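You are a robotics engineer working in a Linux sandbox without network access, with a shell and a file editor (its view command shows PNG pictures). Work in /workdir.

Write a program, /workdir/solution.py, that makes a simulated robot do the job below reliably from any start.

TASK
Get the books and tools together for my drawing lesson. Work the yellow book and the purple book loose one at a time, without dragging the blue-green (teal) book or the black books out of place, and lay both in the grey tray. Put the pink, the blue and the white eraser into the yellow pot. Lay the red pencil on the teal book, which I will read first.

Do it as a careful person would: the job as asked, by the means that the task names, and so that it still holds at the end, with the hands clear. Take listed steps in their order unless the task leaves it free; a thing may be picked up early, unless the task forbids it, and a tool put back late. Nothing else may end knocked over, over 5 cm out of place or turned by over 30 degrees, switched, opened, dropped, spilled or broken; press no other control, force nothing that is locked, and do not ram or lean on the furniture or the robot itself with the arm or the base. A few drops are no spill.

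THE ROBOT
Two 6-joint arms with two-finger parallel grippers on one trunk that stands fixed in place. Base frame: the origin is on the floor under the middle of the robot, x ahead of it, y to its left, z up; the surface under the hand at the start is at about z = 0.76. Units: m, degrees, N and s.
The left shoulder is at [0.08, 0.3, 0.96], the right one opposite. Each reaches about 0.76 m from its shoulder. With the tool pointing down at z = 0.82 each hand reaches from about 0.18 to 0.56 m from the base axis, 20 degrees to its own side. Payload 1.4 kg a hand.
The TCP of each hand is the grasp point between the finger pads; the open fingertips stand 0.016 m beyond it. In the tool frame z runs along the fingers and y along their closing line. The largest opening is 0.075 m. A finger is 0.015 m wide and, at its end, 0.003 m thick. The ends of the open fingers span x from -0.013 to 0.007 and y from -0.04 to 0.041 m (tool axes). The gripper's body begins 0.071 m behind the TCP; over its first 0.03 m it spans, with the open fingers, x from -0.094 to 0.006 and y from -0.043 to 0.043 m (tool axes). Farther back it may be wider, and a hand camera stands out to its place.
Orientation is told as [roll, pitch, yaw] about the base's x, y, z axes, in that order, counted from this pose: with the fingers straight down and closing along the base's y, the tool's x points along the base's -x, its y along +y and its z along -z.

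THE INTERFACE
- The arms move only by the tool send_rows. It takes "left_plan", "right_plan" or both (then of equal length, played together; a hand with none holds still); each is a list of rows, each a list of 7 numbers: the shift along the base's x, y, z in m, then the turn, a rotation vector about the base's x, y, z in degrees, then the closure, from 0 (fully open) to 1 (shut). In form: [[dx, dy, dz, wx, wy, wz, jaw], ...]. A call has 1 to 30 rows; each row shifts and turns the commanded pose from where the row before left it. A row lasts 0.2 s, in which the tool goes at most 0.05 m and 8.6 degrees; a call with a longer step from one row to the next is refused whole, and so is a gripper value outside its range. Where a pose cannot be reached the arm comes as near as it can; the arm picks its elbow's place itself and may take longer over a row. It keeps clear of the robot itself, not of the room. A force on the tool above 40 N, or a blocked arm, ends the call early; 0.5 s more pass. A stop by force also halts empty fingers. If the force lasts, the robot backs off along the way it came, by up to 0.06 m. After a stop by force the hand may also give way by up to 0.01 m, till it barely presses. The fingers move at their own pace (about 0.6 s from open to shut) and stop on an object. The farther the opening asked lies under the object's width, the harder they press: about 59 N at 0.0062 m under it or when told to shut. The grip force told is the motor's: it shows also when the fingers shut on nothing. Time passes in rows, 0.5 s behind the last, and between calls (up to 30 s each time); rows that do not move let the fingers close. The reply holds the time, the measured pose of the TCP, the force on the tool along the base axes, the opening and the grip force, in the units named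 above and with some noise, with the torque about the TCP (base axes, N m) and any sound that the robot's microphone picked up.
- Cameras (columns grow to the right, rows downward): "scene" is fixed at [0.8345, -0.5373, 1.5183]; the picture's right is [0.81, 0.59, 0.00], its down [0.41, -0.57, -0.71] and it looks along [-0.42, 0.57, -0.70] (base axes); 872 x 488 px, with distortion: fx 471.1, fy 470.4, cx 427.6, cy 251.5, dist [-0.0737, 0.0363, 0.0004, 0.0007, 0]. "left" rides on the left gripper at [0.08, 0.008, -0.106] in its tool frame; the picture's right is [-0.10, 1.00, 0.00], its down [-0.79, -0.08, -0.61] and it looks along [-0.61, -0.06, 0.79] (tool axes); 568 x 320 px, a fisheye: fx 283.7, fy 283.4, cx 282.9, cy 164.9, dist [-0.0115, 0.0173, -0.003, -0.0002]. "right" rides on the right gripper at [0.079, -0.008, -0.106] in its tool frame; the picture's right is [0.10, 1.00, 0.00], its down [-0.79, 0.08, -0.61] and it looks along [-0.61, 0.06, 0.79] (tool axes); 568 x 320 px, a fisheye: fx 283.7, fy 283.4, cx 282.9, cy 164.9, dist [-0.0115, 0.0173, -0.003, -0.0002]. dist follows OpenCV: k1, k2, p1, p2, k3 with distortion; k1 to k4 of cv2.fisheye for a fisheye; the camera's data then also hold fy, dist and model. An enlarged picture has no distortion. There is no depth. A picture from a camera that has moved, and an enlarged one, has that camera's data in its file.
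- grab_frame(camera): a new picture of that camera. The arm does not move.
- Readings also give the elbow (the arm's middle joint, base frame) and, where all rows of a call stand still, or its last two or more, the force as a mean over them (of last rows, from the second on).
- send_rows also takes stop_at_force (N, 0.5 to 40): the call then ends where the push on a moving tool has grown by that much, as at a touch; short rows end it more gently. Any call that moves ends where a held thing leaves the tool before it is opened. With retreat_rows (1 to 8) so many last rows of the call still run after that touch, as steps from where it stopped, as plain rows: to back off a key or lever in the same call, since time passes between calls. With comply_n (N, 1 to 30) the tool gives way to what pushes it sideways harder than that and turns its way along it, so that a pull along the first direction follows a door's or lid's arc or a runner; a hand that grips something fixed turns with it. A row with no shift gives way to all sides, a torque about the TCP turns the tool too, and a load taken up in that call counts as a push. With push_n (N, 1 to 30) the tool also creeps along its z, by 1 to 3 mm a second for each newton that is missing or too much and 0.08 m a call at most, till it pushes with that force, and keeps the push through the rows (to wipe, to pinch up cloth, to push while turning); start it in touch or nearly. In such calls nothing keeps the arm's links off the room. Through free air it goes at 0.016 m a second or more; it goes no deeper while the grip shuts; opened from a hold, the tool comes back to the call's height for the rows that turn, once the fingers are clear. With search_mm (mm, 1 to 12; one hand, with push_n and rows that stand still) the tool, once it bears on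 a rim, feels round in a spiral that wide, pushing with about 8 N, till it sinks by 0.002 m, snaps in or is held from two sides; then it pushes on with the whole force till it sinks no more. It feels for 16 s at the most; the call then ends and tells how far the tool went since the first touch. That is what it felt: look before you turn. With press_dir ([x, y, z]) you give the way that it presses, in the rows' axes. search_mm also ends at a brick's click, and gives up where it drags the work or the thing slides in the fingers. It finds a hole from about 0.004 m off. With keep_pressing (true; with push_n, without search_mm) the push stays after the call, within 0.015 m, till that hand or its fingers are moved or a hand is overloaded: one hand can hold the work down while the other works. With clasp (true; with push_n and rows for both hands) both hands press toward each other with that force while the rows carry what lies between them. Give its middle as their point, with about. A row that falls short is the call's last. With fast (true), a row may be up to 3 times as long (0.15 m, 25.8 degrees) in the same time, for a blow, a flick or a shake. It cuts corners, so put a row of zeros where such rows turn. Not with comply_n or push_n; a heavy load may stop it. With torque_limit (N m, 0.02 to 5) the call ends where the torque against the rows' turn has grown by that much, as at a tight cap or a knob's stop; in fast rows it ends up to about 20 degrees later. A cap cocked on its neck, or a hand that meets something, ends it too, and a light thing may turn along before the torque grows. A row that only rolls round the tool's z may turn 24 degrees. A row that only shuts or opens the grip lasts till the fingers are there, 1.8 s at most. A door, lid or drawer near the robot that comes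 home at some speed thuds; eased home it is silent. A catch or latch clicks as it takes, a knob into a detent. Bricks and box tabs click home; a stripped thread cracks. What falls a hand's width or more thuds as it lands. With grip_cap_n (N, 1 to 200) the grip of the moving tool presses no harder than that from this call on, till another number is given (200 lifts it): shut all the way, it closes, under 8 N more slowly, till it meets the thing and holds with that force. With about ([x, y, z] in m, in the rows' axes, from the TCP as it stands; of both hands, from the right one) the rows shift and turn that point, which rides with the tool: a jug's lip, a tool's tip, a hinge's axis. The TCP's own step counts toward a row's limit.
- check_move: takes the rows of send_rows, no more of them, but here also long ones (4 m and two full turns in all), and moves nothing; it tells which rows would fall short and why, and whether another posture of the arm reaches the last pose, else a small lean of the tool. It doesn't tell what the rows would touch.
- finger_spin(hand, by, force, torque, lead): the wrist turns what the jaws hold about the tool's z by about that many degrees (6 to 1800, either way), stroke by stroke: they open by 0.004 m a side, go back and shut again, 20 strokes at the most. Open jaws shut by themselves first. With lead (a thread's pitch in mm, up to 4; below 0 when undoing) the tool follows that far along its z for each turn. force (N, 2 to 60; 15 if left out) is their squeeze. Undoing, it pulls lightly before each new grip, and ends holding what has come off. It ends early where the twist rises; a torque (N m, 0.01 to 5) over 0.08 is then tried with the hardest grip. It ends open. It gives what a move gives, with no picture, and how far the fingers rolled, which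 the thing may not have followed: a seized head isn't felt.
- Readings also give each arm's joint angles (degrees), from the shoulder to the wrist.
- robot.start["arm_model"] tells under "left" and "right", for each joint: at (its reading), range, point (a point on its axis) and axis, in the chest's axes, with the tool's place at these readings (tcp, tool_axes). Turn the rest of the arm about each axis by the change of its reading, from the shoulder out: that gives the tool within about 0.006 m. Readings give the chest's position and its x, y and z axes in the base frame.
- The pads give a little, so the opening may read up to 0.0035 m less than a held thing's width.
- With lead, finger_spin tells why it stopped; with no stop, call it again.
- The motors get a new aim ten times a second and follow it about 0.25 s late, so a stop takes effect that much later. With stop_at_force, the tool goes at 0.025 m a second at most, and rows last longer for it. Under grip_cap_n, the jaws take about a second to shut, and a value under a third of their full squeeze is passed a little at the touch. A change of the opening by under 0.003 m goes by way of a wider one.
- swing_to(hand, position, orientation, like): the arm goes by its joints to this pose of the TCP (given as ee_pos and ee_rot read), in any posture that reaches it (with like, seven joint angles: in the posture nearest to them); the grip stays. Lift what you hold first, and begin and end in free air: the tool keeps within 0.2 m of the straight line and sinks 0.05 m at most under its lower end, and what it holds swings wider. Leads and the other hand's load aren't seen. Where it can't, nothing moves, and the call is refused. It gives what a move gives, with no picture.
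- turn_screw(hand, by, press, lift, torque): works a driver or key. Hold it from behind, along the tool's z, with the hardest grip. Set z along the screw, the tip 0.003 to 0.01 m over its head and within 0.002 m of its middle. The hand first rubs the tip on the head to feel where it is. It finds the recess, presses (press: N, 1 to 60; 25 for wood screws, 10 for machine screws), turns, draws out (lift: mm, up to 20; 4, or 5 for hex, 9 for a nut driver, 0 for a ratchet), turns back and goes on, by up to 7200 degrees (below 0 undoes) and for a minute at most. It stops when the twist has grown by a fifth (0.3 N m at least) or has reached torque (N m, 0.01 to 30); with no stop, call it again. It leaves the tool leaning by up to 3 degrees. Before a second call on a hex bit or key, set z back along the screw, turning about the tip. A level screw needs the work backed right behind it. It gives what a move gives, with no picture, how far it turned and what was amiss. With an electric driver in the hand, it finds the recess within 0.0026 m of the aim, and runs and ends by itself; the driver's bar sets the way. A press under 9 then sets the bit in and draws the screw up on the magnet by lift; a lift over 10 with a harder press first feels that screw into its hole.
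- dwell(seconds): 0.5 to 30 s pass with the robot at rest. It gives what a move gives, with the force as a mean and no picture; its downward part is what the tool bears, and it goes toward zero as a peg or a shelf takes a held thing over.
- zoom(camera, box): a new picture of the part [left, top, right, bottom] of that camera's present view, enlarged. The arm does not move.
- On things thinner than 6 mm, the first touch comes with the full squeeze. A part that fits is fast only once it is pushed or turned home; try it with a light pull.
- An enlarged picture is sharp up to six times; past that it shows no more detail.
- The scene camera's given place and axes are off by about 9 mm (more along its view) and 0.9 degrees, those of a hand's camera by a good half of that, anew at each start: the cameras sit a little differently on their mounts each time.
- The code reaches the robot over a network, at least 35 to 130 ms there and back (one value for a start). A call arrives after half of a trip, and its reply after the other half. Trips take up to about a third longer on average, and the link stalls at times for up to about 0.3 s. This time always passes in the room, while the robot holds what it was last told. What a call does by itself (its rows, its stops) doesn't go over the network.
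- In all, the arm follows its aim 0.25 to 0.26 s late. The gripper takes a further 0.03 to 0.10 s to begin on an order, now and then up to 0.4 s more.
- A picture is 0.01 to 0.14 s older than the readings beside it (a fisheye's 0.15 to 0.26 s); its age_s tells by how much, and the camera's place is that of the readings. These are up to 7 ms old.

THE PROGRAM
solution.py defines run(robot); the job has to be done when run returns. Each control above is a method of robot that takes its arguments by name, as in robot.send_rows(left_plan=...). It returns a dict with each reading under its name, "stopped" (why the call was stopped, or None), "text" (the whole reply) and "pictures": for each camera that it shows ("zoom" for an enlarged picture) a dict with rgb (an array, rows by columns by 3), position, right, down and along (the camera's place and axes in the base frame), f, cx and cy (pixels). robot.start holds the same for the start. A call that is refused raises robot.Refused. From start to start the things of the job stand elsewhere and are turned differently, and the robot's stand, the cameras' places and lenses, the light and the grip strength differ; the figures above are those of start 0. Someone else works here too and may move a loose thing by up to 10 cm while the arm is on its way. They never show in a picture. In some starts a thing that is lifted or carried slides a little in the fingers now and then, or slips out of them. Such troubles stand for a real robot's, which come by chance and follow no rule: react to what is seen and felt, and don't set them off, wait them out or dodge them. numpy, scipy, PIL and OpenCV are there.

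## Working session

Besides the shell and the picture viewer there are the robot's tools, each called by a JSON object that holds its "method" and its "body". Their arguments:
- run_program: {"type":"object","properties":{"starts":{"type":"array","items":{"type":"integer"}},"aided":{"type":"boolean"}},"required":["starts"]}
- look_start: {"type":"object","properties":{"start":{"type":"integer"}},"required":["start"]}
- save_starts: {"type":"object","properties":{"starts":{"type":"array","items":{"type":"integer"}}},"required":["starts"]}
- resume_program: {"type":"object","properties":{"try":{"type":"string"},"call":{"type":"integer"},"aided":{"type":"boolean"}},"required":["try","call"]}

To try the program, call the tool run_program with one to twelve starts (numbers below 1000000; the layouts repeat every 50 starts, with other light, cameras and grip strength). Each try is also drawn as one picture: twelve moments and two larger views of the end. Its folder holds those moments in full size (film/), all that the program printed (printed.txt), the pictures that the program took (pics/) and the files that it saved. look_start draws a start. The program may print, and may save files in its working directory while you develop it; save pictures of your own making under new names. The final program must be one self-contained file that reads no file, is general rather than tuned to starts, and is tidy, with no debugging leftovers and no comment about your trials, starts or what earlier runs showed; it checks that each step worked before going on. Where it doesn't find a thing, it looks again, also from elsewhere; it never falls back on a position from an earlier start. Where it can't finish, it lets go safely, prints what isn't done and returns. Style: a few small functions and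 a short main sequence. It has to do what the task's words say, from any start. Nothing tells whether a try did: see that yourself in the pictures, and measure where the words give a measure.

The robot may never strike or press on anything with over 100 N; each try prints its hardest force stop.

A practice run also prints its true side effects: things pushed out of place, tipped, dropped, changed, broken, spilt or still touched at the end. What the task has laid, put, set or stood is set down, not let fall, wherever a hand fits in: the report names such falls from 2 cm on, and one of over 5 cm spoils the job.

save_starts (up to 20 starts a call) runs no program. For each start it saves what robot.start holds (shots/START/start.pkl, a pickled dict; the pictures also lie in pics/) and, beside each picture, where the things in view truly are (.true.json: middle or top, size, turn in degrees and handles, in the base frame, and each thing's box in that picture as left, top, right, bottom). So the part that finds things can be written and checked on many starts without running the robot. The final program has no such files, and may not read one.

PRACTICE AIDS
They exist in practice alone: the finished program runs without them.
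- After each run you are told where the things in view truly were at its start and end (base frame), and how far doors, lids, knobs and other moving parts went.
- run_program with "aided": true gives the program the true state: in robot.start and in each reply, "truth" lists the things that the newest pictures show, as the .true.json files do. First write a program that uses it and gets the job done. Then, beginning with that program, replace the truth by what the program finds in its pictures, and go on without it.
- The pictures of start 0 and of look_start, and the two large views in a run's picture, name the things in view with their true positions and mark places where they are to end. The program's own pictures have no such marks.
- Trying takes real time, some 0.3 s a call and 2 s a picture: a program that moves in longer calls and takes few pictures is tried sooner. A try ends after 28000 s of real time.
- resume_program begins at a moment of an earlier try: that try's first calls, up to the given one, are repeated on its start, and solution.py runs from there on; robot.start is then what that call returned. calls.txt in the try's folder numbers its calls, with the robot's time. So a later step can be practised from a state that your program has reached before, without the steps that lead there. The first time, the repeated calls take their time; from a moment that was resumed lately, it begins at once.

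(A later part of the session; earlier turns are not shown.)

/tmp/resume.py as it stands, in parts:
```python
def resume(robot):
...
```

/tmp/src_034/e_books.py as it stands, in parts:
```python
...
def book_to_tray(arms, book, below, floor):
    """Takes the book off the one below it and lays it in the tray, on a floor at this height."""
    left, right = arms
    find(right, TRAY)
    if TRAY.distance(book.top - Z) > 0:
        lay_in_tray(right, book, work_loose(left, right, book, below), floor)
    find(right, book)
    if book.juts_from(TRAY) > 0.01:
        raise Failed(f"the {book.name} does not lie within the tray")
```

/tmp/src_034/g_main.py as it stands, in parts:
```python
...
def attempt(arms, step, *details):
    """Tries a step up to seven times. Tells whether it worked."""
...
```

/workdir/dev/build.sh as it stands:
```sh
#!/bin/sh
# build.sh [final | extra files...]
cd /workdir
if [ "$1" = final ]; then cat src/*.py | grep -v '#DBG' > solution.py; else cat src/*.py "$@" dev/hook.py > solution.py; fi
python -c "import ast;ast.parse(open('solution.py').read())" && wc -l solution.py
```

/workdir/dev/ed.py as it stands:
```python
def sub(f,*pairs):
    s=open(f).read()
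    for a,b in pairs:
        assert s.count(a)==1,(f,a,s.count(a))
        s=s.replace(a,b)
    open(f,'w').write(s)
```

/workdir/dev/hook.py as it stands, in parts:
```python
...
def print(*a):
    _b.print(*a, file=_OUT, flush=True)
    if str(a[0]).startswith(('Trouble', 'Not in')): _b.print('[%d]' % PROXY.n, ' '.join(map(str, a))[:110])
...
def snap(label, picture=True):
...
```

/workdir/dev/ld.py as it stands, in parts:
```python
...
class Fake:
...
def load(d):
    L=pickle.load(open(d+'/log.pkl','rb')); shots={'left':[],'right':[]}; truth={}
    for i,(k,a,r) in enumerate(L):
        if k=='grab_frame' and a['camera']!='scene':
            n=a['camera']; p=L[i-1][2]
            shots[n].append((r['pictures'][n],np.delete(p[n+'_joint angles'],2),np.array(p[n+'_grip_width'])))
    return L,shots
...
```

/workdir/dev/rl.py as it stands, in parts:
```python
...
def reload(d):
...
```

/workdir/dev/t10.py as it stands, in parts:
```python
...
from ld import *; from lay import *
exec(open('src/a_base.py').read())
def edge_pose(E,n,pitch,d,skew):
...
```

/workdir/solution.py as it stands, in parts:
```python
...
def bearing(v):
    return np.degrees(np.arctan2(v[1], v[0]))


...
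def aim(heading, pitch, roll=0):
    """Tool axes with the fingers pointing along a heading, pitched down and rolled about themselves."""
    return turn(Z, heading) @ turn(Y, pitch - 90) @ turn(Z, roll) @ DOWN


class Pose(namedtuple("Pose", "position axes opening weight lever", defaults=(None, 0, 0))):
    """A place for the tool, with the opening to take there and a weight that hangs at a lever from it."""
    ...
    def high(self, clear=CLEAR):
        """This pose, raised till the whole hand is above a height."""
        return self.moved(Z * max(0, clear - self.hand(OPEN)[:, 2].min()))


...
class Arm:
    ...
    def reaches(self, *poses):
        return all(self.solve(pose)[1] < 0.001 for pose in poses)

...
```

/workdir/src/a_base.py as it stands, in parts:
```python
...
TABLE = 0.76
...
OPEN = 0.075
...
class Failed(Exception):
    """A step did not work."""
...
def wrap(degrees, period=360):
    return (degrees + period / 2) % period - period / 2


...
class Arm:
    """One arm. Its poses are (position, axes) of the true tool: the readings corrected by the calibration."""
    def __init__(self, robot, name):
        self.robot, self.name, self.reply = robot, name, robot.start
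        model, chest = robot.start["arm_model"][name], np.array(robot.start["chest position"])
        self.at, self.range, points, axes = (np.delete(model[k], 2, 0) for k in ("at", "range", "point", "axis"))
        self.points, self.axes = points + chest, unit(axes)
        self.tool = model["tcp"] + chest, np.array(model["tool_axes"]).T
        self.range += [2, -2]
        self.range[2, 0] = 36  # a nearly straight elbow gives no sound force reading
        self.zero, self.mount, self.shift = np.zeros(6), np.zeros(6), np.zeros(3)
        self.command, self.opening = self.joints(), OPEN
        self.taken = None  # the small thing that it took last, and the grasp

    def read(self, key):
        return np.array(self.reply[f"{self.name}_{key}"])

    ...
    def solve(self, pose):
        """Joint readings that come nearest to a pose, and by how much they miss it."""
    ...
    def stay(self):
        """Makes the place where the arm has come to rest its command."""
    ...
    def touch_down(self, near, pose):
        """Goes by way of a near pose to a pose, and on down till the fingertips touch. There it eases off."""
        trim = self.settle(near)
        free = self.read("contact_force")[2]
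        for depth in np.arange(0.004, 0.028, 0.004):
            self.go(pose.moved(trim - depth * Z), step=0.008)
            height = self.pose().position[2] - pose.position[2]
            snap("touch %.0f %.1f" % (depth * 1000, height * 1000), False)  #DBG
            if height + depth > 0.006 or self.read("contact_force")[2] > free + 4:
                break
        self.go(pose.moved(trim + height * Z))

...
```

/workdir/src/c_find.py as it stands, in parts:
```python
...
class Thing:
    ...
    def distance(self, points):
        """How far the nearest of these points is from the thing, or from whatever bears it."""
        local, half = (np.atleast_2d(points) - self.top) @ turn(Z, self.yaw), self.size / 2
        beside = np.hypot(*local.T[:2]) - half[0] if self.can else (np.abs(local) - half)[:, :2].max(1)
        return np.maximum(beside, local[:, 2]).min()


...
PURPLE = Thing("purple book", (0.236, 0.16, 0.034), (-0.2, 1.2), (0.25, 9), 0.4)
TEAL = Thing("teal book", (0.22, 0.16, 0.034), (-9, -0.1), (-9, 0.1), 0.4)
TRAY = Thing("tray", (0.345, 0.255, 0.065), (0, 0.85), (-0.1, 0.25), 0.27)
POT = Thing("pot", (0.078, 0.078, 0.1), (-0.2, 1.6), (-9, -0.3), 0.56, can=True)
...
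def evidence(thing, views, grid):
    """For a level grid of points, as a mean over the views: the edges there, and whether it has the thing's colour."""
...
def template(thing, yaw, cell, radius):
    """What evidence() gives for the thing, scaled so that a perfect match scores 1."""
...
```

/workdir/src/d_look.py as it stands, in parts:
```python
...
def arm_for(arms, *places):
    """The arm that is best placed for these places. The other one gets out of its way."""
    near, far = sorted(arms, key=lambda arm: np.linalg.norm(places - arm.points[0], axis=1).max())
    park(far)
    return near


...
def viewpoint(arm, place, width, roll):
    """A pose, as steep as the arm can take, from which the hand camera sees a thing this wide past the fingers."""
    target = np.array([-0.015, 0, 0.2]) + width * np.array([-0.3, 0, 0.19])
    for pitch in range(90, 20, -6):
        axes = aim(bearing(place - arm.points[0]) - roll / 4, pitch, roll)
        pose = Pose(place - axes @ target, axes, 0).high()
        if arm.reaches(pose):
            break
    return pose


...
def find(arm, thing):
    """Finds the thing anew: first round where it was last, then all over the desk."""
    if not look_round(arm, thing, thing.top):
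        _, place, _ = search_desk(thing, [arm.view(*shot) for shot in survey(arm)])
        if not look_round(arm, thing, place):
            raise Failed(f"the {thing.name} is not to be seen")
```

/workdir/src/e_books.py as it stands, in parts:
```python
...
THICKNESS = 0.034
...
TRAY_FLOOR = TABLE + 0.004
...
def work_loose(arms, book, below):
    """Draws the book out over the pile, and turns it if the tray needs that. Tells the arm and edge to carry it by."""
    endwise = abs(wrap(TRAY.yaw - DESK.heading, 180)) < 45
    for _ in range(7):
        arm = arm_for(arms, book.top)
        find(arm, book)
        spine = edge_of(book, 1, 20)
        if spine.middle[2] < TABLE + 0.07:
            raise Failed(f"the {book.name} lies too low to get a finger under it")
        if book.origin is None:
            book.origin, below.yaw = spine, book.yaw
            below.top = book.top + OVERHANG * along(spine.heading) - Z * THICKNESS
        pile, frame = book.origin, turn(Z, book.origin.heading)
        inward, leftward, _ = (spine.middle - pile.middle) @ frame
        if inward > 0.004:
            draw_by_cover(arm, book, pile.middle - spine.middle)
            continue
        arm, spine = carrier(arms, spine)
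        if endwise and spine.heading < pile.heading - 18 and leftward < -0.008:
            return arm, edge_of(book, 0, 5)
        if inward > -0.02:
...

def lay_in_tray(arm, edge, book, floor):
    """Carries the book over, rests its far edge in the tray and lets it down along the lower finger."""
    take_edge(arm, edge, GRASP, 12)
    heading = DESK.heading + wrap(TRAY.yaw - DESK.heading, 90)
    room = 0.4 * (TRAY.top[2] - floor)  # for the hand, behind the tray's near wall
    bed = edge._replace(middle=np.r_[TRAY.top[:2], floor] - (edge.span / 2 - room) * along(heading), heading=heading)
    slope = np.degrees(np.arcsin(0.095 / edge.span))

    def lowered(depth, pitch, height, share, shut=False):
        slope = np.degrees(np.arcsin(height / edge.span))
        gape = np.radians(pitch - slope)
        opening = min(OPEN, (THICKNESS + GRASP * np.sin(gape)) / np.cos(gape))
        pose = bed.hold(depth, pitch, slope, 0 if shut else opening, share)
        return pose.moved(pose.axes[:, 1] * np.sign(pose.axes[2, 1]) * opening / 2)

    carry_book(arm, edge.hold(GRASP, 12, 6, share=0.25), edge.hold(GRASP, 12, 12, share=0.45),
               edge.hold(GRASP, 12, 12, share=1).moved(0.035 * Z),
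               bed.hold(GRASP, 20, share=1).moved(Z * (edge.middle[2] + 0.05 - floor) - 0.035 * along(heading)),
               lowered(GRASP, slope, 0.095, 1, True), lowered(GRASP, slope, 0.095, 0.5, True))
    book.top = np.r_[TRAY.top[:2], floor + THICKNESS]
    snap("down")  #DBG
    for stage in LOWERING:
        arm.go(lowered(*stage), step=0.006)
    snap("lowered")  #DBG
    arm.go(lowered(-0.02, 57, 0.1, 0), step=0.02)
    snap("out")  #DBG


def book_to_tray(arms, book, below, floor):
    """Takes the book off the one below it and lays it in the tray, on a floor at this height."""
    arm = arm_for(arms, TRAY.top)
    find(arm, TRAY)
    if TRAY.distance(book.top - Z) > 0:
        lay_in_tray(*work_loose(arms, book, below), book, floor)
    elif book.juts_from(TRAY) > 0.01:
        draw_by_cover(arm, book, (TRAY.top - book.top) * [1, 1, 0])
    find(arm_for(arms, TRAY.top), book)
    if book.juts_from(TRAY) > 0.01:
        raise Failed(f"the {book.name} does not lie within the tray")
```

```bash
cd /workdir && python - <<'E'
exec(open('dev/ed.py').read())
sub('src/a_base.py',('''        self.range[2, 0] = 36 ''','''        self.range[1, 0] = -42  # leaning farther back brings the hand onto the shoulder
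        self.range[2, 0] = 36 '''))
E
cat > dev/t33.py <<'E'
exec(open('dev/rl.py').read())
from collections import Counter
import os
if not os.path.exists('/tmp/cals.pkl'):
    C=[]
    for d in sorted(glob.glob('runs/02[45]_start*/log.pkl')+glob.glob('runs/04*_start*/log.pkl')):
        C+=[a['cal'] for k,a,r in pickle.load(open(d,'rb')) if k=='note' and 'cal' in a]
    pickle.dump(C,open('/tmp/cals.pkl','wb'))
C=pickle.load(open('/tmp/cals.pkl','rb'));a=Arm(Fake(pickle.load(open('shots/40/start.pkl','rb'))),'left')
for name,p,w in ('yellow',[.246,.56,.93],.16),('y drawn',[.195,.578,.93],.16),('purple',[.26,.574,.896],.16),('p drawn',[.21,.59,.896],.16),('teal',[.269,.594,.862],.16),('pink',[.231,.375,.773],.023),('pencil',[.288,.221,.767],.008),('on teal',[.25,.59,.869],.008):
    o=[]
    for roll in 0,-60,50:
        R=[]
        for n,*c in C:
            if n=='left':
                a.zero,a.mount,a.shift=c;v=viewpoint(a,np.array(p),w,roll);q,e=a.solve(v);R.append([np.degrees(np.arcsin(-v.axes[2,2])),e*1000,q[1],v.position[2],np.hypot(*(v.position-a.points[0])[:2])])
        R=np.array(R);o.append('pitch %.0f-%.0f err %.0f q2 %.0f z %.2f r %.3f'%(R[:,0].min(),R[:,0].max(),R[:,1].max(),R[:,2].min(),R[:,3].min(),R[:,4].min()))
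    print(name,' | '.join(o))
E
python dev/t33.py
```

```text
yellow pitch 60-66 err 1 q2 -38 z 1.10 r 0.150 | pitch 54-60 err 1 q2 -38 z 1.10 r 0.150 | pitch 54-60 err 1 q2 -40 z 1.09 r 0.145
y drawn pitch 24-60 err 74 q2 -42 z 1.02 r 0.073 | pitch 24-60 err 60 q2 -42 z 1.01 r 0.079 | pitch 24-60 err 62 q2 -42 z 1.00 r 0.077
purple pitch 66-72 err 1 q2 -26 z 1.08 r 0.188 | pitch 66-72 err 1 q2 -24 z 1.09 r 0.208 | pitch 66-72 err 1 q2 -23 z 1.09 r 0.202
p drawn pitch 66-72 err 1 q2 -30 z 1.08 r 0.175 | pitch 66-72 err 1 q2 -27 z 1.09 r 0.195 | pitch 66-72 err 0 q2 -27 z 1.09 r 0.189
teal pitch 72-78 err 1 q2 -13 z 1.06 r 0.230 | pitch 72-78 err 1 q2 -10 z 1.07 r 0.250 | pitch 72-78 err 0 q2 -11 z 1.07 r 0.244
pink pitch 90-90 err 0 q2 -18 z 0.98 r 0.165 | pitch 90-90 err 0 q2 -20 z 0.98 r 0.172 | pitch 90-90 err 0 q2 -19 z 0.98 r 0.170
pencil pitch 90-90 err 0 q2 -5 z 0.98 r 0.224 | pitch 90-90 err 0 q2 -7 z 0.98 r 0.229 | pitch 90-90 err 0 q2 -6 z 0.98 r 0.228
on teal pitch 72-78 err 1 q2 -3 z 1.06 r 0.268 | pitch 72-78 err 0 q2 -3 z 1.06 r 0.275 | pitch 72-78 err 1 q2 -3 z 1.06 r 0.273
```

```bash
cd /workdir && python - <<'E'
exec(open('dev/ed.py').read())
sub('src/d_look.py',('''    for pitch in range(90, 20, -6):
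        axes = aim(bearing(place - arm.points[0]) - roll / 4, pitch, roll)
        pose = Pose(place - axes @ target, axes, 0).high()
        if arm.reaches(pose):
            break
    return pose
''','''    aims = [aim(bearing(place - arm.points[0]) - roll / 4, pitch, roll) for pitch in range(90, 20, -6)]
    poses = [Pose(place - axes @ target, axes, 0).high() for axes in aims]
    return min(poses, key=lambda pose: max(0.001, arm.solve(pose)[1]))
'''))
E
time python dev/t33.py; cat runs/034_start49/calls.txt | sed -n 140,170p; cat runs/034_start49/printed.txt; ls runs/036_start49; cat runs/036_start49/solution.py | head -30
```

```text
yellow pitch 60-66 err 1 q2 -38 z 1.10 r 0.150 | pitch 54-60 err 1 q2 -38 z 1.10 r 0.150 | pitch 54-60 err 1 q2 -40 z 1.09 r 0.145
y drawn pitch 60-60 err 2 q2 -39 z 1.10 r 0.139 | pitch 54-60 err 6 q2 -42 z 1.10 r 0.140 | pitch 54-60 err 2 q2 -42 z 1.09 r 0.135
purple pitch 66-72 err 1 q2 -26 z 1.08 r 0.188 | pitch 66-72 err 1 q2 -24 z 1.09 r 0.208 | pitch 66-72 err 1 q2 -23 z 1.09 r 0.202
p drawn pitch 66-72 err 1 q2 -30 z 1.08 r 0.175 | pitch 66-72 err 1 q2 -27 z 1.09 r 0.195 | pitch 66-72 err 0 q2 -27 z 1.09 r 0.189
teal pitch 72-78 err 1 q2 -13 z 1.06 r 0.230 | pitch 72-78 err 1 q2 -10 z 1.07 r 0.250 | pitch 72-78 err 0 q2 -11 z 1.07 r 0.244
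pink pitch 90-90 err 0 q2 -18 z 0.98 r 0.165 | pitch 90-90 err 0 q2 -20 z 0.98 r 0.172 | pitch 90-90 err 0 q2 -19 z 0.98 r 0.170
pencil pitch 90-90 err 0 q2 -5 z 0.98 r 0.224 | pitch 90-90 err 0 q2 -7 z 0.98 r 0.229 | pitch 90-90 err 0 q2 -6 z 0.98 r 0.228
on teal pitch 72-78 err 1 q2 -3 z 1.06 r 0.268 | pitch 72-78 err 0 q2 -3 z 1.06 r 0.275 | pitch 72-78 err 1 q2 -3 z 1.06 r 0.273
140 264.6 s send_rows
141 267.6 s send_rows
142 269.4 s send_rows
143 270.7 s send_rows
144 273.1 s send_rows
145 274.3 s send_rows
146 275.6 s send_rows
147 282.2 s send_rows
148 284.3 s send_rows
149 286.5 s send_rows
150 288.8 s send_rows
151 290.4 s send_rows
152 292.2 s send_rows
153 294.0 s send_rows
154 295.8 s send_rows
155 300.5 s send_rows
156 301.6 s dwell
157 301.7 s grab_frame
158 304.6 s send_rows
159 305.7 s dwell
160 305.8 s grab_frame
161 308.0 s send_rows
162 313.1 s send_rows
163 317.7 s send_rows
164 318.8 s dwell
165 318.9 s grab_frame
166 321.8 s send_rows
167 322.9 s dwell
168 323.0 s grab_frame
169 326.4 s send_rows
170 327.4 s dwell
Trouble: the purple book does not lie within the tray
Trouble: the purple book does not lie within the tray
Trouble: the purple book does not lie within the tray
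Trouble: the purple book does not lie within the tray
Trouble: the purple book does not lie within the tray
Trouble: the purple book does not lie within the tray
Trouble: the purple book does not lie within the tray
Not in its place: purple book, red pencil
calls.txt
film
film.png
pics
printed.txt
solution.py
def run(robot):
    r = robot.grab_frame(camera="scene")
    print({k: v for k, v in robot.start.items() if k.startswith("right_")})
    for t in r["truth"]:
        if t["name"] == "book" and t["centre"][1] < 0.05: print(t)
real	0m34.315s
user	0m34.410s
sys	0m0.064s
```

```bash
cd /workdir && grep -n "seen purple" runs/037_start49/out.txt | cut -c1-80; python dev/mkresume.py runs/037_start49 170 && cat >> /tmp/resume.py <<'E'
SNAP = 0.25
def run(robot):
    now = robot.dwell(seconds=0.5)
    arms = resume(robot)
    for a in arms: a.stay(); a.opening = 0 if a.read("grip_width") < .01 else OPEN
    print(attempt(arms, book_to_tray, PURPLE, TEAL, TRAY_FLOOR + THICKNESS)); snap("end")
E
dev/build.sh /tmp/resume.py
```

```text
22:   [140] seen purple book 0.74 [0.538 0.22  0.896] 90.0 err [-2. -2.  0.]
26:   [161] seen purple book 0.78 [0.514 0.214 0.896] 89.3 err [-2. -3.  0.]
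31:   [188] seen purple book 0.66 [ 0.591 -0.09   0.832] 93.9 err [ 2. -1.  0.]
1084 solution.py
```

{"method": "resume_program", "body": {"try": "034_start49", "call": 160, "aided": true}}

```text
start 49: the program ran to its end; ended at 496 s after 104 calls; force stops 1, the hardest at 40 N; side effects: book was pushed out of place; book was pushed out of place; picture: runs/042_start49/film.png
truly, at the start (base frame, m): book middle [0.52, 0.222, 0.913], turned 5.0 degrees; drawing tray middle [0.57, -0.1, 0.792], turned 0.0 degrees; book middle [0.54, 0.222, 0.879], turned 5.0 degrees; big eraser middle [0.343, -0.009, 0.766], turned 40.0 degrees; pencil pot middle [0.294, -0.146, 0.81], turned 15.0 degrees; eraser middle [0.476, -0.33, 0.766], turned -116.0 degrees; small eraser middle [0.344, -0.292, 0.765], turned 47.0 degrees; two B pencil middle [0.312, 0.112, 0.764], turned 135.0 degrees; book middle [0.56, 0.23, 0.845], turned 5.0 degrees; hard pencil middle [0.6, -0.35, 0.764], turned -8.0 degrees; soft pencil middle [0.595, -0.385, 0.764], turned 3.0 degrees; book middle [0.58, 0.226, 0.811], turned 5.0 degrees; book middle [0.58, 0.23, 0.777], turned 5.0 degrees; shavings drawer middle [0.666, -0.515, 0.781], slid to 0.0 (shut 0.0, open 0.05); colour pencil middle [0.79, -0.285, 0.764], turned 1.0 degrees; colour pencil middle [0.8, -0.25, 0.764], turned -2.0 degrees
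truly, at the end (base frame, m): book middle [0.618, -0.049, 0.781], turned -110.0 degrees; drawing tray middle [0.577, -0.055, 0.792], turned -3.0 degrees; book middle [0.609, -0.007, 0.815], turned -101.0 degrees; big eraser middle [0.343, -0.009, 0.766], turned 40.0 degrees; pencil pot middle [0.294, -0.146, 0.81], turned 15.0 degrees; eraser middle [0.476, -0.33, 0.766], turned -116.0 degrees; small eraser middle [0.344, -0.292, 0.765], turned 47.0 degrees; two B pencil middle [0.312, 0.112, 0.764], turned 135.0 degrees; book middle [0.545, 0.447, 0.815], turned -90.0 degrees; hard pencil middle [0.6, -0.35, 0.764], turned -8.0 degrees; book middle [0.58, 0.231, 0.777], turned -73.0 degrees; book middle [0.567, 0.332, 0.814], turned -90.0 degrees
truly, parts that move: shavings drawer slides from 0 (shut) to 50 (open) mm: 0 at the start, 0 to 0 on the way, 0 at the end; instrument drawer slides from 0 (shut) to 320 (open) mm: 0 at the start, 0 to 0 on the way, 0 at the end; pencil drawer slides from 0 (shut) to 320 (open) mm: 0 at the start, 0 to 0 on the way, 0 at the end; lamp switch turns from -10 (shut) to 10 (open) degrees: 10 at the start, 10 to 10 on the way, 10 at the end; lamp head turns from -25 (shut) to 20 (open) degrees: 0 at the start, 0 to 0 on the way, 0 at the end; sharpener crank turns from 0 (shut) to 360 (open) degrees: 0 at the start, 0 to 0 on the way, 0 at the end
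[84] Trouble: stopped in row 21 (right hand): the force on the tool passed its limit at 40 N (the readings are from
```

```bash
cd /workdir && cut -c1-330 runs/042_start49/out.txt
```

```text
   [12] seen tray 0.30 [ 0.567 -0.094  0.825] 90.8 err [-4.  6.  0.]
   [19] NOT SEEN purple book 0.13 [0.542 0.09  0.896] 89.3 err [-69. 182.  98.]
   [22] NOT SEEN purple book 0.15 [0.542 0.082 0.896] 89.3 err [-69. 174.  98.]
   [55] seen purple book 0.60 [ 0.618 -0.064  0.862] 106.2 err [ 7. 28. 64.]
   [59] drawn rows 3 w 0.0000 f [-0.7, 0.2, -2.4] | yellow book [0.598, -0.052, 0.815] [0.798, 0.832]
   [67] seen purple book 0.53 [ 0.57  -0.072  0.862] 91.9 err [-41.  19.  64.]
   [71] drawn rows 4 w 0.0000 f [4.5, 6.0, -1.0] | tray [0.577, -0.056, 0.792] [0.76, 0.825] | purple book [0.608, -0.007, 0.815] [0.798, 0.832] | yellow book [0.618, -0.05, 0.781] [0.764, 0.798]
   [79] seen purple book 0.54 [ 0.574 -0.028  0.862] 85.5 err [-34. -21.  30.]
  ! 82 send_rows ['stopped in row 21 (right hand): the force on the tool passed its limit at 40 N (the readings are from after the stop); the commanded pose is now the measured one']
Trouble: stopped in row 21 (right hand): the force on the tool passed its limit at 40 N (the readings are from after the stop); the commanded pose is now the measured one
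   [84] trouble rows 30 w 0.0000 f [0.9, 2.0, 0.6]
   [96] seen tray 0.44 [ 0.575 -0.048  0.825] 87.7 err [-2.  7.  0.]
   [103] seen purple book 0.51 [ 0.576 -0.024  0.862] 85.5 err [-33. -17.  30.]
True
   [103] end rows 11 w 0.0000 f [-3.1, -1.8, -2.4]
cpu 8
```

View /workdir/runs/042_start49/snaps0.png

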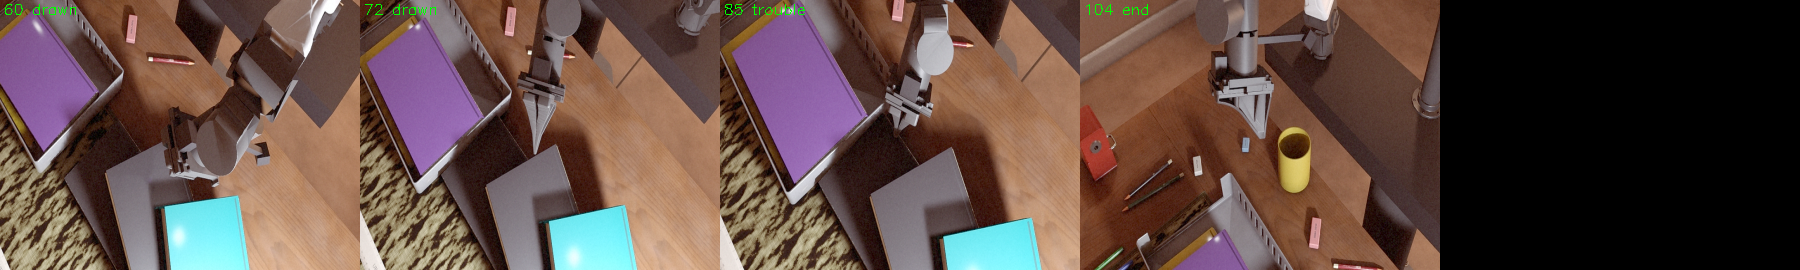

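```bash
cd /workdir && python - <<'E'
exec(open('dev/ed.py').read())
sub('src/e_books.py',('''        if spine.middle[2] < TABLE + 0.07:
            raise Failed(f"the {book.name} lies too low to get a finger under it")
''',''),
('''        pile, frame = book.origin''','''        if below.distance(book.top - Z) > 0 or spine.middle[2] < max(below.top[2], TABLE + 0.07):
            raise Failed(f"the {book.name} does not lie on the pile")
        pile, frame = book.origin'''),
('''    book.top = np.r_[TRAY.top[:2], floor + THICKNESS]
    snap("down")''','''    snap("down")'''),
('def lay_in_tray(arm, edge, book, floor):','def lay_in_tray(arm, edge, floor):'),
('below), book, floor)','below), floor)'),
('''    find(arm_for(arms, TRAY.top), book)''','''    book.top = np.r_[TRAY.top[:2], floor + THICKNESS]
    find(arm_for(arms, TRAY.top), book)'''))
E
dev/build.sh /tmp/resume.py
```

```text
1084 solution.py
```

{"method": "resume_program", "body": {"try": "034_start49", "call": 160, "aided": true}}

```text
start 49: the program ran to its end; ended at 438 s after 78 calls; force stops 0; side effects: none; picture: runs/043_start49/film.png
truly, at the start (base frame, m): book middle [0.52, 0.222, 0.913], turned 5.0 degrees; drawing tray middle [0.57, -0.1, 0.792], turned 0.0 degrees; book middle [0.54, 0.222, 0.879], turned 5.0 degrees; big eraser middle [0.343, -0.009, 0.766], turned 40.0 degrees; pencil pot middle [0.294, -0.146, 0.81], turned 15.0 degrees; eraser middle [0.476, -0.33, 0.766], turned -116.0 degrees; small eraser middle [0.344, -0.292, 0.765], turned 47.0 degrees; two B pencil middle [0.312, 0.112, 0.764], turned 135.0 degrees; book middle [0.56, 0.23, 0.845], turned 5.0 degrees; hard pencil middle [0.6, -0.35, 0.764], turned -8.0 degrees; soft pencil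 middle [0.595, -0.385, 0.764], turned 3.0 degrees; book middle [0.58, 0.226, 0.811], turned 5.0 degrees; book middle [0.58, 0.23, 0.777], turned 5.0 degrees; shavings drawer middle [0.666, -0.515, 0.781], slid to 0.0 (shut 0.0, open 0.05); colour pencil middle [0.79, -0.285, 0.764], turned 1.0 degrees; colour pencil middle [0.8, -0.25, 0.764], turned -2.0 degrees
truly, at the end (base frame, m): book middle [0.611, -0.092, 0.781], turned 30.0 degrees; drawing tray middle [0.571, -0.1, 0.792], turned 0.0 degrees; book middle [0.586, -0.106, 0.815], turned 23.0 degrees; big eraser middle [0.343, -0.009, 0.766], turned 40.0 degrees; pencil pot middle [0.294, -0.146, 0.81], turned 15.0 degrees; eraser middle [0.476, -0.33, 0.766], turned -116.0 degrees; small eraser middle [0.344, -0.292, 0.765], turned 47.0 degrees; two B pencil middle [0.312, 0.112, 0.764], turned 135.0 degrees; book middle [0.56, 0.23, 0.845], turned 9.0 degrees; hard pencil middle [0.6, -0.35, 0.764], turned -8.0 degrees; soft pencil middle [0.595, -0.385, 0.764], turned 3.0 degrees; book middle [0.58, 0.226, 0.811], turned 10.0 degrees
truly, parts that move: shavings drawer slides from 0 (shut) to 50 (open) mm: 0 at the start, 0 to 0 on the way, 0 at the end; pencil drawer slides from 0 (shut) to 320 (open) mm: 0 at the start, 0 to 0 on the way, 0 at the end; instrument drawer slides from 0 (shut) to 320 (open) mm: 0 at the start, 0 to 0 on the way, 0 at the end; lamp switch turns from -10 (shut) to 10 (open) degrees: 10 at the start, 10 to 10 on the way, 10 at the end; lamp head turns from -25 (shut) to 20 (open) degrees: 0 at the start, 0 to 0 on the way, 0 at the end
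[55] Trouble: the purple book does not lie on the pile
```

```bash
cd /workdir && cut -c1-330 runs/043_start49/out.txt
```

```text
   [12] seen tray 0.30 [ 0.567 -0.094  0.825] 90.8 err [-4.  6.  0.]
   [19] NOT SEEN purple book 0.14 [0.542 0.082 0.896] 89.3 err [-69. 174.  98.]
   [22] NOT SEEN purple book 0.15 [0.542 0.082 0.896] 89.3 err [-69. 174.  98.]
   [55] seen purple book 0.59 [ 0.618 -0.064  0.862] 106.2 err [ 7. 28. 64.]
Trouble: the purple book does not lie on the pile
   [55] trouble rows 11 w 0.0000 f [-4.0, 4.4, -2.9]
   [66] seen tray 0.31 [ 0.567 -0.094  0.825] 90.8 err [-4.  6.  0.]
   [69] drawn rows 21 w 0.0000 f [-1.7, 0.6, -4.0] | yellow book [0.586, -0.106, 0.815] [0.798, 0.832]
   [77] seen purple book 0.65 [ 0.587 -0.104  0.832] 96.5 err [-24. -12.  34.]
True
   [77] end rows 11 w 0.0000 f [-5.0, -1.4, -3.6]
cpu 8
```

```bash
cd /workdir && cat > dev/t34.py <<'E'
# tray: true score and best other peak for several colour weights
exec(open('dev/rl.py').read())
import sys
for d in sys.argv[1:]:
    A,V,TT,S=reload(d);ks=sorted(V);L=pickle.load(open(d+'/log.pkl','rb'));ns=[abs(a['n']) for k,a,r in L if k=='note' and 'seen' in a];o=[]
    for (i,name,sc,p,yaw0),n in [x for x in zip(S,ns) if x[0][1]=='tray' and x[1]<17][:2]:
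        kk=[k for k in ks if k<=i][-n:];vs=[V[k] for k in kk]
        cell=.004;radius=int(np.hypot(.345,.255)/2/cell)+7;m=30+radius
        grid=np.stack(np.meshgrid(np.arange(-m,m+1),np.arange(-m,m+1),0,indexing='ij'),-1)[:,:,0]*cell+p
        lay=evidence(TRAY,vs,grid);yaws=np.arange(0,180,1.33)
        M=np.array([[cv2.matchTemplate(a,b,cv2.TM_CCORR).clip(0) for a,b in zip(lay,template(TRAY,y,cell,radius))] for y in yaws])
        far=(np.linalg.norm(grid[radius:-radius,radius:-radius]-p,axis=2)>.025)|(np.abs(wrap(yaws-yaw0,180))>10)[:,None,None]
        o.append(' '.join('%.2f/%.2f'%(s[~far].max(),s[far].max()) for w in (0,.25,.5,1) for s in [M[:,0]**(1-w)*M[:,1]**w]))
    print(d[5:],' | '.join(o),flush=True)
E
(python dev/t34.py runs/024_start* runs/041_start* > /tmp/a.txt 2>&1 & python dev/t34.py runs/025_start* runs/040_start* runs/037_start40 > /tmp/b.txt 2>&1; wait); cat /tmp/a.txt /tmp/b.txt
```

```text
024_start50 0.51/0.48 0.50/0.41 0.49/0.37 0.50/0.34 | 0.52/0.47 0.44/0.34 0.41/0.31 0.37/0.25
024_start51 0.45/0.42 0.44/0.34 0.46/0.35 0.48/0.38 | 0.38/0.37 0.32/0.32 0.33/0.31 0.40/0.34
024_start54 0.47/0.36 0.46/0.34 0.47/0.34 0.49/0.38 | 0.49/0.48 0.47/0.33 0.46/0.30 0.44/0.31
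024_start55 0.52/0.45 0.53/0.38 0.54/0.38 0.59/0.41 | 0.54/0.48 0.51/0.37 0.51/0.35 0.53/0.35
024_start56 0.46/0.41 0.46/0.39 0.46/0.41 0.51/0.46 | 0.47/0.43 0.43/0.36 0.42/0.35 0.41/0.33
024_start58 0.48/0.37 0.47/0.36 0.46/0.35 0.46/0.33 | 0.50/0.44 0.47/0.35 0.44/0.30 0.40/0.26
024_start59 0.47/0.39 0.43/0.31 0.42/0.29 0.40/0.30 | 0.44/0.37 0.35/0.26 0.30/0.21 0.24/0.16
024_start60 0.53/0.42 0.51/0.34 0.52/0.34 0.54/0.37 | 0.52/0.50 0.47/0.37 0.44/0.32 0.40/0.29
024_start63 0.48/0.46 0.48/0.37 0.47/0.33 0.48/0.36 | 0.51/0.49 0.47/0.37 0.45/0.33 0.42/0.33
024_start64 0.49/0.42 0.47/0.36 0.47/0.36 0.50/0.36 | 0.48/0.43 0.42/0.32 0.38/0.29 0.33/0.24
024_start65 0.53/0.45 0.50/0.38 0.52/0.40 0.56/0.44 | 0.55/0.49 0.51/0.38 0.50/0.37 0.51/0.36
024_start66 0.46/0.42 0.45/0.36 0.47/0.38 0.52/0.43 | 0.49/0.47 0.45/0.35 0.44/0.33 0.45/0.32
041_start190 0.46/0.38 0.45/0.39 0.47/0.42 0.51/0.47 | 0.46/0.40 0.46/0.41 0.48/0.44 0.53/0.49
041_start240 0.45/0.38 0.44/0.38 0.44/0.39 0.46/0.42 | 0.49/0.41 0.43/0.35 0.40/0.32 0.36/0.27
041_start90 0.41/0.37 0.39/0.36 0.39/0.36 0.40/0.37 | 0.46/0.40 0.40/0.34 0.37/0.29 0.32/0.22
041_start99 0.51/0.44 0.52/0.38 0.55/0.40 0.63/0.44 | 0.53/0.48 0.48/0.36 0.48/0.35 0.49/0.36
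025_start67 0.48/0.47 0.48/0.36 0.49/0.36 0.55/0.41 | 0.48/0.46 0.46/0.34 0.46/0.31 0.47/0.33
025_start68 0.54/0.43 0.52/0.35 0.53/0.36 0.57/0.39 | 0.54/0.49 0.50/0.37 0.49/0.35 0.49/0.35
025_start69 0.54/0.44 0.52/0.36 0.51/0.37 0.52/0.39 | 0.52/0.46 0.46/0.36 0.41/0.33 0.35/0.28
025_start70 0.47/0.42 0.46/0.34 0.50/0.36 0.59/0.42 | 0.49/0.45 0.44/0.34 0.45/0.34 0.48/0.35
025_start72 0.52/0.41 0.52/0.39 0.51/0.39 0.51/0.42 | 0.53/0.46 0.50/0.35 0.48/0.35 0.45/0.35
025_start73 0.44/0.38 0.44/0.33 0.45/0.35 0.49/0.39 | 0.44/0.39 0.43/0.32 0.42/0.31 0.40/0.30
025_start74 0.48/0.43 0.44/0.35 0.45/0.35 0.46/0.37 | 0.50/0.47 0.43/0.34 0.41/0.31 0.37/0.28
025_start75 0.46/0.44 0.47/0.37 0.49/0.39 0.55/0.44 | 0.50/0.46 0.46/0.36 0.44/0.33 0.44/0.34
025_start76 0.47/0.43 0.47/0.36 0.47/0.36 0.47/0.36 | 0.49/0.46 0.47/0.37 0.46/0.36 0.44/0.35
025_start77 0.49/0.45 0.46/0.35 0.47/0.36 0.48/0.39 | 0.48/0.44 0.45/0.34 0.44/0.34 0.43/0.33
025_start79 0.48/0.45 0.46/0.41 0.45/0.38 0.47/0.38 | 0.52/0.48 0.46/0.39 0.43/0.34 0.42/0.29
025_start81 0.52/0.42 0.50/0.35 0.51/0.36 0.52/0.40 | 0.53/0.46 0.49/0.36 0.46/0.34 0.43/0.29
040_start140 0.49/0.42 0.47/0.41 0.48/0.42 0.50/0.45 | 0.53/0.43 0.48/0.38 0.45/0.35 0.41/0.30
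040_start52 0.45/0.34 0.41/0.30 0.38/0.28 0.34/0.28 | 0.47/0.45 0.43/0.34 0.39/0.31 0.35/0.25
040_start90 0.44/0.41 0.41/0.39 0.40/0.38 0.39/0.37 | 0.47/0.41 0.43/0.35 0.40/0.30 0.34/0.23
040_start95 0.55/0.42 0.51/0.36 0.49/0.35 0.46/0.36 | 0.55/0.43 0.46/0.32 0.41/0.28 0.35/0.23
037_start40 0.44/0.38 0.38/0.34 0.35/0.32 0.30/0.27 | 0.42/0.39 0.37/0.35 0.35/0.33 0.32/0.29
```

```bash
cd /workdir && sed -i 's/(-0.1, 0.25), 0.27)/(-0.1, 0.25), 0.22)/' src/c_find.py && for d in runs/041_start* runs/040_start{140,95,52}; do echo $d $(grep -o "\(seen\|NOT SEEN\) [a-z]* [a-zA-Z ]*0\.[0-9]*" $d/out.txt | grep -v "tray\|pot" | awk '{printf "%s%s:%s ", ($1=="NOT"?"!":""), substr(($1=="NOT"?$3:$2),1,3), $NF}'); done; grep -h "Trouble" -B7 runs/041_start190/out.txt | tail -24 | cut -c1-200; grep -h "Trouble" -B6 runs/041_start240/out.txt runs/040_start{140,95}/out.txt | cut -c1-200
```

```text
runs/041_start190 yel:0.66 pin:0.55 blu:0.82 whi:0.80 red:0.55 pin:0.81 pin:0.83 pin:0.74 pin:0.72 pin:0.71 pin:0.66 blu:0.90 blu:0.91 whi:0.89 whi:0.95
runs/041_start240 yel:0.67 pin:0.66 blu:0.83 whi:0.83 red:0.61 yel:0.65 yel:0.68 yel:0.75 pur:0.77 pur:0.79 pur:0.70 pin:0.85 pin:0.82 blu:0.85 blu:0.90 blu:0.81 blu:0.88 whi:0.80 whi:0.86 tea:0.82 red:0.69 red:0.66 red:0.85
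runs/041_start90 yel:0.61 pin:0.56 blu:0.76 whi:0.81 red:0.52 yel:0.58 yel:0.59 yel:0.75 pur:0.77 pur:0.77 pur:0.73 pin:0.87 pin:0.82 blu:0.81 blu:0.84 whi:0.81 whi:0.85 tea:0.81 red:0.66 red:0.69 red:0.85
runs/041_start99 yel:0.72 pin:0.62 blu:0.82 whi:0.86 red:0.60 yel:0.66 yel:0.71 yel:0.69 pur:0.72 pur:0.75 pur:0.74 pin:0.84 pin:0.86 blu:0.89 blu:0.90 whi:0.84 whi:0.88 tea:0.76 red:0.71 red:0.62 red:0.83
runs/040_start140 yel:0.64 pin:0.57 blu:0.82 whi:0.85 red:0.62 yel:0.62 yel:0.65 yel:0.74 pur:0.77 pur:0.77 pur:0.73 pin:0.86 pin:0.80 blu:0.79 blu:0.89 blu:0.81 blu:0.86 whi:0.78 whi:0.85 tea:0.84 red:0.74 red:0.64 red:0.83
runs/040_start95 yel:0.71 pin:0.69 blu:0.78 whi:0.79 red:0.64 yel:0.61 yel:0.71 yel:0.68 pur:0.73 pur:0.76 pur:0.72 pin:0.80 pin:0.80 blu:0.86 blu:0.74 whi:0.88 whi:0.69 whi:0.50 whi:0.75 tea:0.79 red:0.74 red:0.56 red:0.79
runs/040_start52 yel:0.66 pin:0.71 blu:0.87 whi:0.82 red:0.54 yel:0.70 yel:0.73 yel:0.67 yel:0.80 pur:0.71 pur:0.74 pur:0.71 pur:0.67 pin:0.83 pin:0.80 blu:0.94 blu:0.86 whi:0.81 whi:0.83 tea:0.73 red:0.62 red:0.62 red:0.85
  ! 161 send_rows ["left hand out of reach, approached as far as the arm can: row 9 (row 9: the arm would meet the robot's body; short by 0.003 m and 2.0 degrees)"]
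Trouble: the left arm does not reach
   [163] trouble rows 13 w 0.0000 f [-0.6, 0.1, -0.2]
   [173] seen tray 0.46 [0.505 0.366 0.825] 135.5 err [-4. -2.  0.]
  ! 178 send_rows ["left hand out of reach, approached as far as the arm can: row 9 (row 9: the arm would meet the robot's body; short by 0.003 m and 2.0 degrees)"]
Trouble: the left arm does not reach
--
   [190] seen pot 0.79 [0.382 0.091 0.86 ] 0 err [ 1. -0.  0.]
   [193] seen pink eraser 0.81 [0.227 0.371 0.773] 101.9 err [-4. -4.  0.]
   grasp left [0.227 0.371 0.76 ] [281.859 -20.      8.      0.023] room 0.023
   [197] seen pink eraser 0.83 [0.229 0.374 0.773] 100.6 err [-2. -1.  0.]
   [200] touch 4 -1.0 rows 6 w 0.0409 f [-1.3, -4.1, 10.2] | pink eraser [0.23, 0.304, 0.766] [0.76, 0.773]
   [201] down [-1. -0.  1.] rows 3 w 0.0408 f [1.0, -2.9, 3.7]
   [203] picked rows 7 w 0.0000 f [-0.3, 2.0, -2.6]
Trouble: the pink eraser is not in the fingers
--
   [215] seen pink eraser 0.74 [0.225 0.301 0.773] 99.3 err [-5. -3.  0.]
   grasp left [0.225 0.301 0.76 ] [279.313 -10.      0.      0.023] room 0.024
   [219] seen pink eraser 0.72 [0.228 0.304 0.773] 98.0 err [-2.  0.  0.]
   [222] touch 4 -2.4 rows 6 w 0.0407 f [-1.0, -2.8, 4.6]
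   [223] touch 8 -2.4 rows 3 w 0.0408 f [-2.2, -2.3, 11.9]
   [224] down [-1.  0.  2.] rows 3 w 0.0407 f [0.8, -3.7, 1.4]
  ! 226 send_rows ['stopped in row 7 (left hand): the held thing left the tool; the commanded pose is now the measured one']
Trouble: stopped in row 7 (left hand): the held thing left the tool; the commanded pose is now the measured one
   [223] seen blue eraser 0.85 [0.479 0.053 0.771] 114.6 err [-4.  6.  0.]
   grasp left [0.479 0.053 0.76 ] [294.592  10.     -8.      0.018] room 0.014
   [227] seen blue eraser 0.90 [0.482 0.053 0.771] 117.0 err [-1.  6.  0.]
   [231] touch 4 2.4 rows 6 w 0.0360 f [-4.3, 3.6, 1.4]
   [232] down [-2.  1. -4.] rows 3 w 0.0360 f [-6.9, 3.7, 0.2]
   [234] picked rows 6 w 0.0000 f [0.1, 0.3, -1.8] | blue eraser [0.477, 0.043, 0.765] [0.76, 0.771]
Trouble: the blue eraser is not in the fingers
--
   [221] seen blue eraser 0.79 [0.48  0.05  0.771] 114.6 err [-3.  3.  0.]
   grasp left [0.48 0.05 0.76] [294.592   0.      8.      0.018] room 0.011
   [225] seen blue eraser 0.89 [0.481 0.052 0.771] 114.6 err [-2.  5.  0.]
   [229] touch 4 3.3 rows 5 w 0.0355 f [-1.5, -0.7, 1.9]
   [230] down [-1. -0. -3.] rows 3 w 0.0355 f [-3.6, 2.7, 0.0]
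   [232] picked rows 6 w 0.0000 f [-4.3, 1.7, -2.9] | blue eraser [0.492, 0.051, 0.765] [0.76, 0.771]
Trouble: the blue eraser is not in the fingers
--
   grasp right [ 0.355 -0.217  0.76 ] [138.237 -10.      0.      0.02 ] room 0.041
   [272] seen white eraser 0.69 [ 0.354 -0.218  0.772] 138.2 err [-2.  2.  0.]
   [275] touch 4 -2.5 rows 6 w 0.0378 f [-1.4, 0.6, 4.4] | white eraser [0.311, -0.265, 0.766] [0.76, 0.772]
   [276] touch 8 -2.4 rows 3 w 0.0378 f [-0.9, 1.1, 8.7]
   [277] down [-0. -1.  2.] rows 3 w 0.0378 f [-1.0, 0.5, 1.3]
   [279] picked rows 7 w 0.0000 f [0.6, 0.2, -1.8]
Trouble: the white eraser is not in the fingers
```

```bash
cd /workdir && python - <<'E'
import glob,re
for d in sorted(glob.glob('runs/025_start*/out.txt')+glob.glob('runs/04[01]_start*/out.txt')):
    o='';
    for l in open(d):
        m=re.search(r'touch (\d+) (\S+) .* f \[.*?, .*?, (.*?)\]',l)
        if m:o+=(' | ' if m[1]=='4' else ' > ')+'%s(%.0f)'%(m[2],float(m[3]))
        if 'not in the fingers' in l:o+=' MISS'
    print(d[5:-8],o)
E
```

```text
025_start67  | -1.1(4) > -1.5(4) | -0.8(5) > -0.6(6) | 2.9(7) | 1.3(6) > 0.8(8) | -0.1(1) > -2.2(-0) > -2.7(3)
025_start68  | 7.5(6) | 6.0(11) | 2.7(7) | 0.6(6) > 0.7(9) | -3.3(3)
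025_start69  | -1.6(1) > -2.1(3) > -3.0(4) | -2.0(2) > -2.5(6) | -1.6(3) > -2.3(12) | -1.8(2) > -2.6(4) > -2.6(7) | 1.6(2) > -2.5(1) > -3.6(3)
025_start70  | 0.9(4) > 0.7(5) | -0.4(4) > -0.5(5) MISS | 0.2(4) > 0.1(6) | -1.2(5) > -1.6(9) | -0.3(4) > -0.3(5) | -2.3(2) > -3.7(2) > -4.9(3)
025_start72  | -1.5(3) > -1.5(4) | -0.1(6) | -0.6(3) > -0.8(4) | -1.2(3) > -1.9(4) | -3.1(2) > -3.8(3) > -4.8(4)
025_start73  | 4.1(1) MISS | 0.5(4) > 0.8(4) | -2.3(2) > -3.0(5) > -3.0(7) | -0.8(5) > -1.3(8) | 0.6(2) > 0.0(5) | -1.5(1) > -3.4(3) > -4.4(4)
025_start74  | -0.6(3) > -0.5(4) | -3.7(2) > -4.3(5) > -4.6(7) | -1.3(2) > -4.1(3) > -4.2(6) | 1.9(1) > 0.1(2) | 3.1(1)
025_start75  | -1.1(3) > -1.5(4) | -0.7(4) > -0.9(6) | -1.7(4) > -1.7(7) | 0.1(3) > 0.1(6) | -2.3(2) > -3.4(4) > -3.4(4)
025_start76  | 1.1(2) > -4.2(2) > -4.2(3) | -3.2(2) > -4.2(6) | -4.0(3) > -4.2(6) > -4.8(7) | -1.9(3) > -1.9(5) | -4.1(2) > -4.6(3) > -4.6(5)
025_start77  | -0.6(1) > -0.9(4) | 0.1(3) > 0.1(6) | -0.8(9) | 1.2(5) > 0.6(7) | -3.4(1) > -5.0(3) > -4.8(6)
025_start79  | -0.7(3) > -0.7(5) | 0.4(4) > 0.1(7) | -1.8(2) > -1.8(5) | -0.3(4) > -0.3(6) | -0.7(1) > -4.3(2) > -4.7(3)
025_start81  | 0.5(3) > -0.4(3) | 2.4(12) MISS | 2.3(7) | 2.4(4) | 1.3(5) > 1.2(6) | -1.7(2) > -1.6(3)
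040_start140  | -2.8(4) > -2.9(12) | 3.3(2) MISS | -1.1(2) > -5.7(2) > -5.7(3) | -3.7(2) > -5.8(2) > -6.3(4) > -5.8(5) | -3.7(2) > -3.7(6) | -1.8(4) > -2.3(5) > -2.7(6)
040_start52  | -2.4(3) > -2.4(3) > -2.4(5) | -1.7(2) > -2.3(5) > -2.3(8) | -1.9(3) > -3.5(4) > -4.5(5) | -1.7(2) > -1.9(5) | -2.7(1) > -6.3(2) > -7.4(2) > -8.2(3)
040_start90  | -2.9(5) > -3.3(12) | -2.8(2) > -7.9(2) > -7.5(3) > -7.9(5)
040_start95  | -2.7(2) > -2.7(4) > -3.3(6) | -1.6(3) > -1.7(8) | -2.5(4) > -2.4(9) MISS | -1.6(3) > -1.7(6) | -1.0(5) > -1.1(6) | -0.2(2) > -0.9(2)
041_start190  | -1.0(10) MISS | -2.4(5) > -2.4(12) | -2.6(4) > -2.5(12) | -1.4(2) > -4.9(3) > -5.3(5) | -4.5(1) > -6.2(1) > -5.9(3)
041_start240  | -3.0(5) > -3.0(13) | 2.4(1) MISS | -0.2(1) > -4.4(2) > -4.5(4) | -3.0(1) > -4.9(2) > -4.9(6) | -3.6(4) > -3.6(7) | -1.1(3) > -1.5(5)
041_start90  | -0.7(9) | -2.4(1) > -5.0(3) > -4.6(4) | -2.7(1) > -5.1(3) > -5.6(4) | -2.5(3) > -2.5(8) | -0.8(3) > -1.6(5)
041_start99  | -2.7(3) > -2.7(4) > -2.7(5) | -3.3(5) > -3.7(10) | -4.0(2) > -5.0(4) > -5.7(6) | -2.1(3) > -2.8(4) > -3.4(7) | -3.6(1) > -5.0(-1) > -5.1(3)
```

```bash
cd /workdir && python - <<'E'
exec(open('dev/ed.py').read())
sub('src/a_base.py',('''        free = self.read("contact_force")[2]
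''','''        free, height = self.read("contact_force")[2], np.inf
'''),('''            height = self.pose().position[2] - pose.position[2]
''','''            before, height = height, self.pose().position[2] - pose.position[2]
'''),('if height + depth > 0.006 or','if height > before - 0.0015 or'))
E
dev/build.sh
```

```text
1063 solution.py
```

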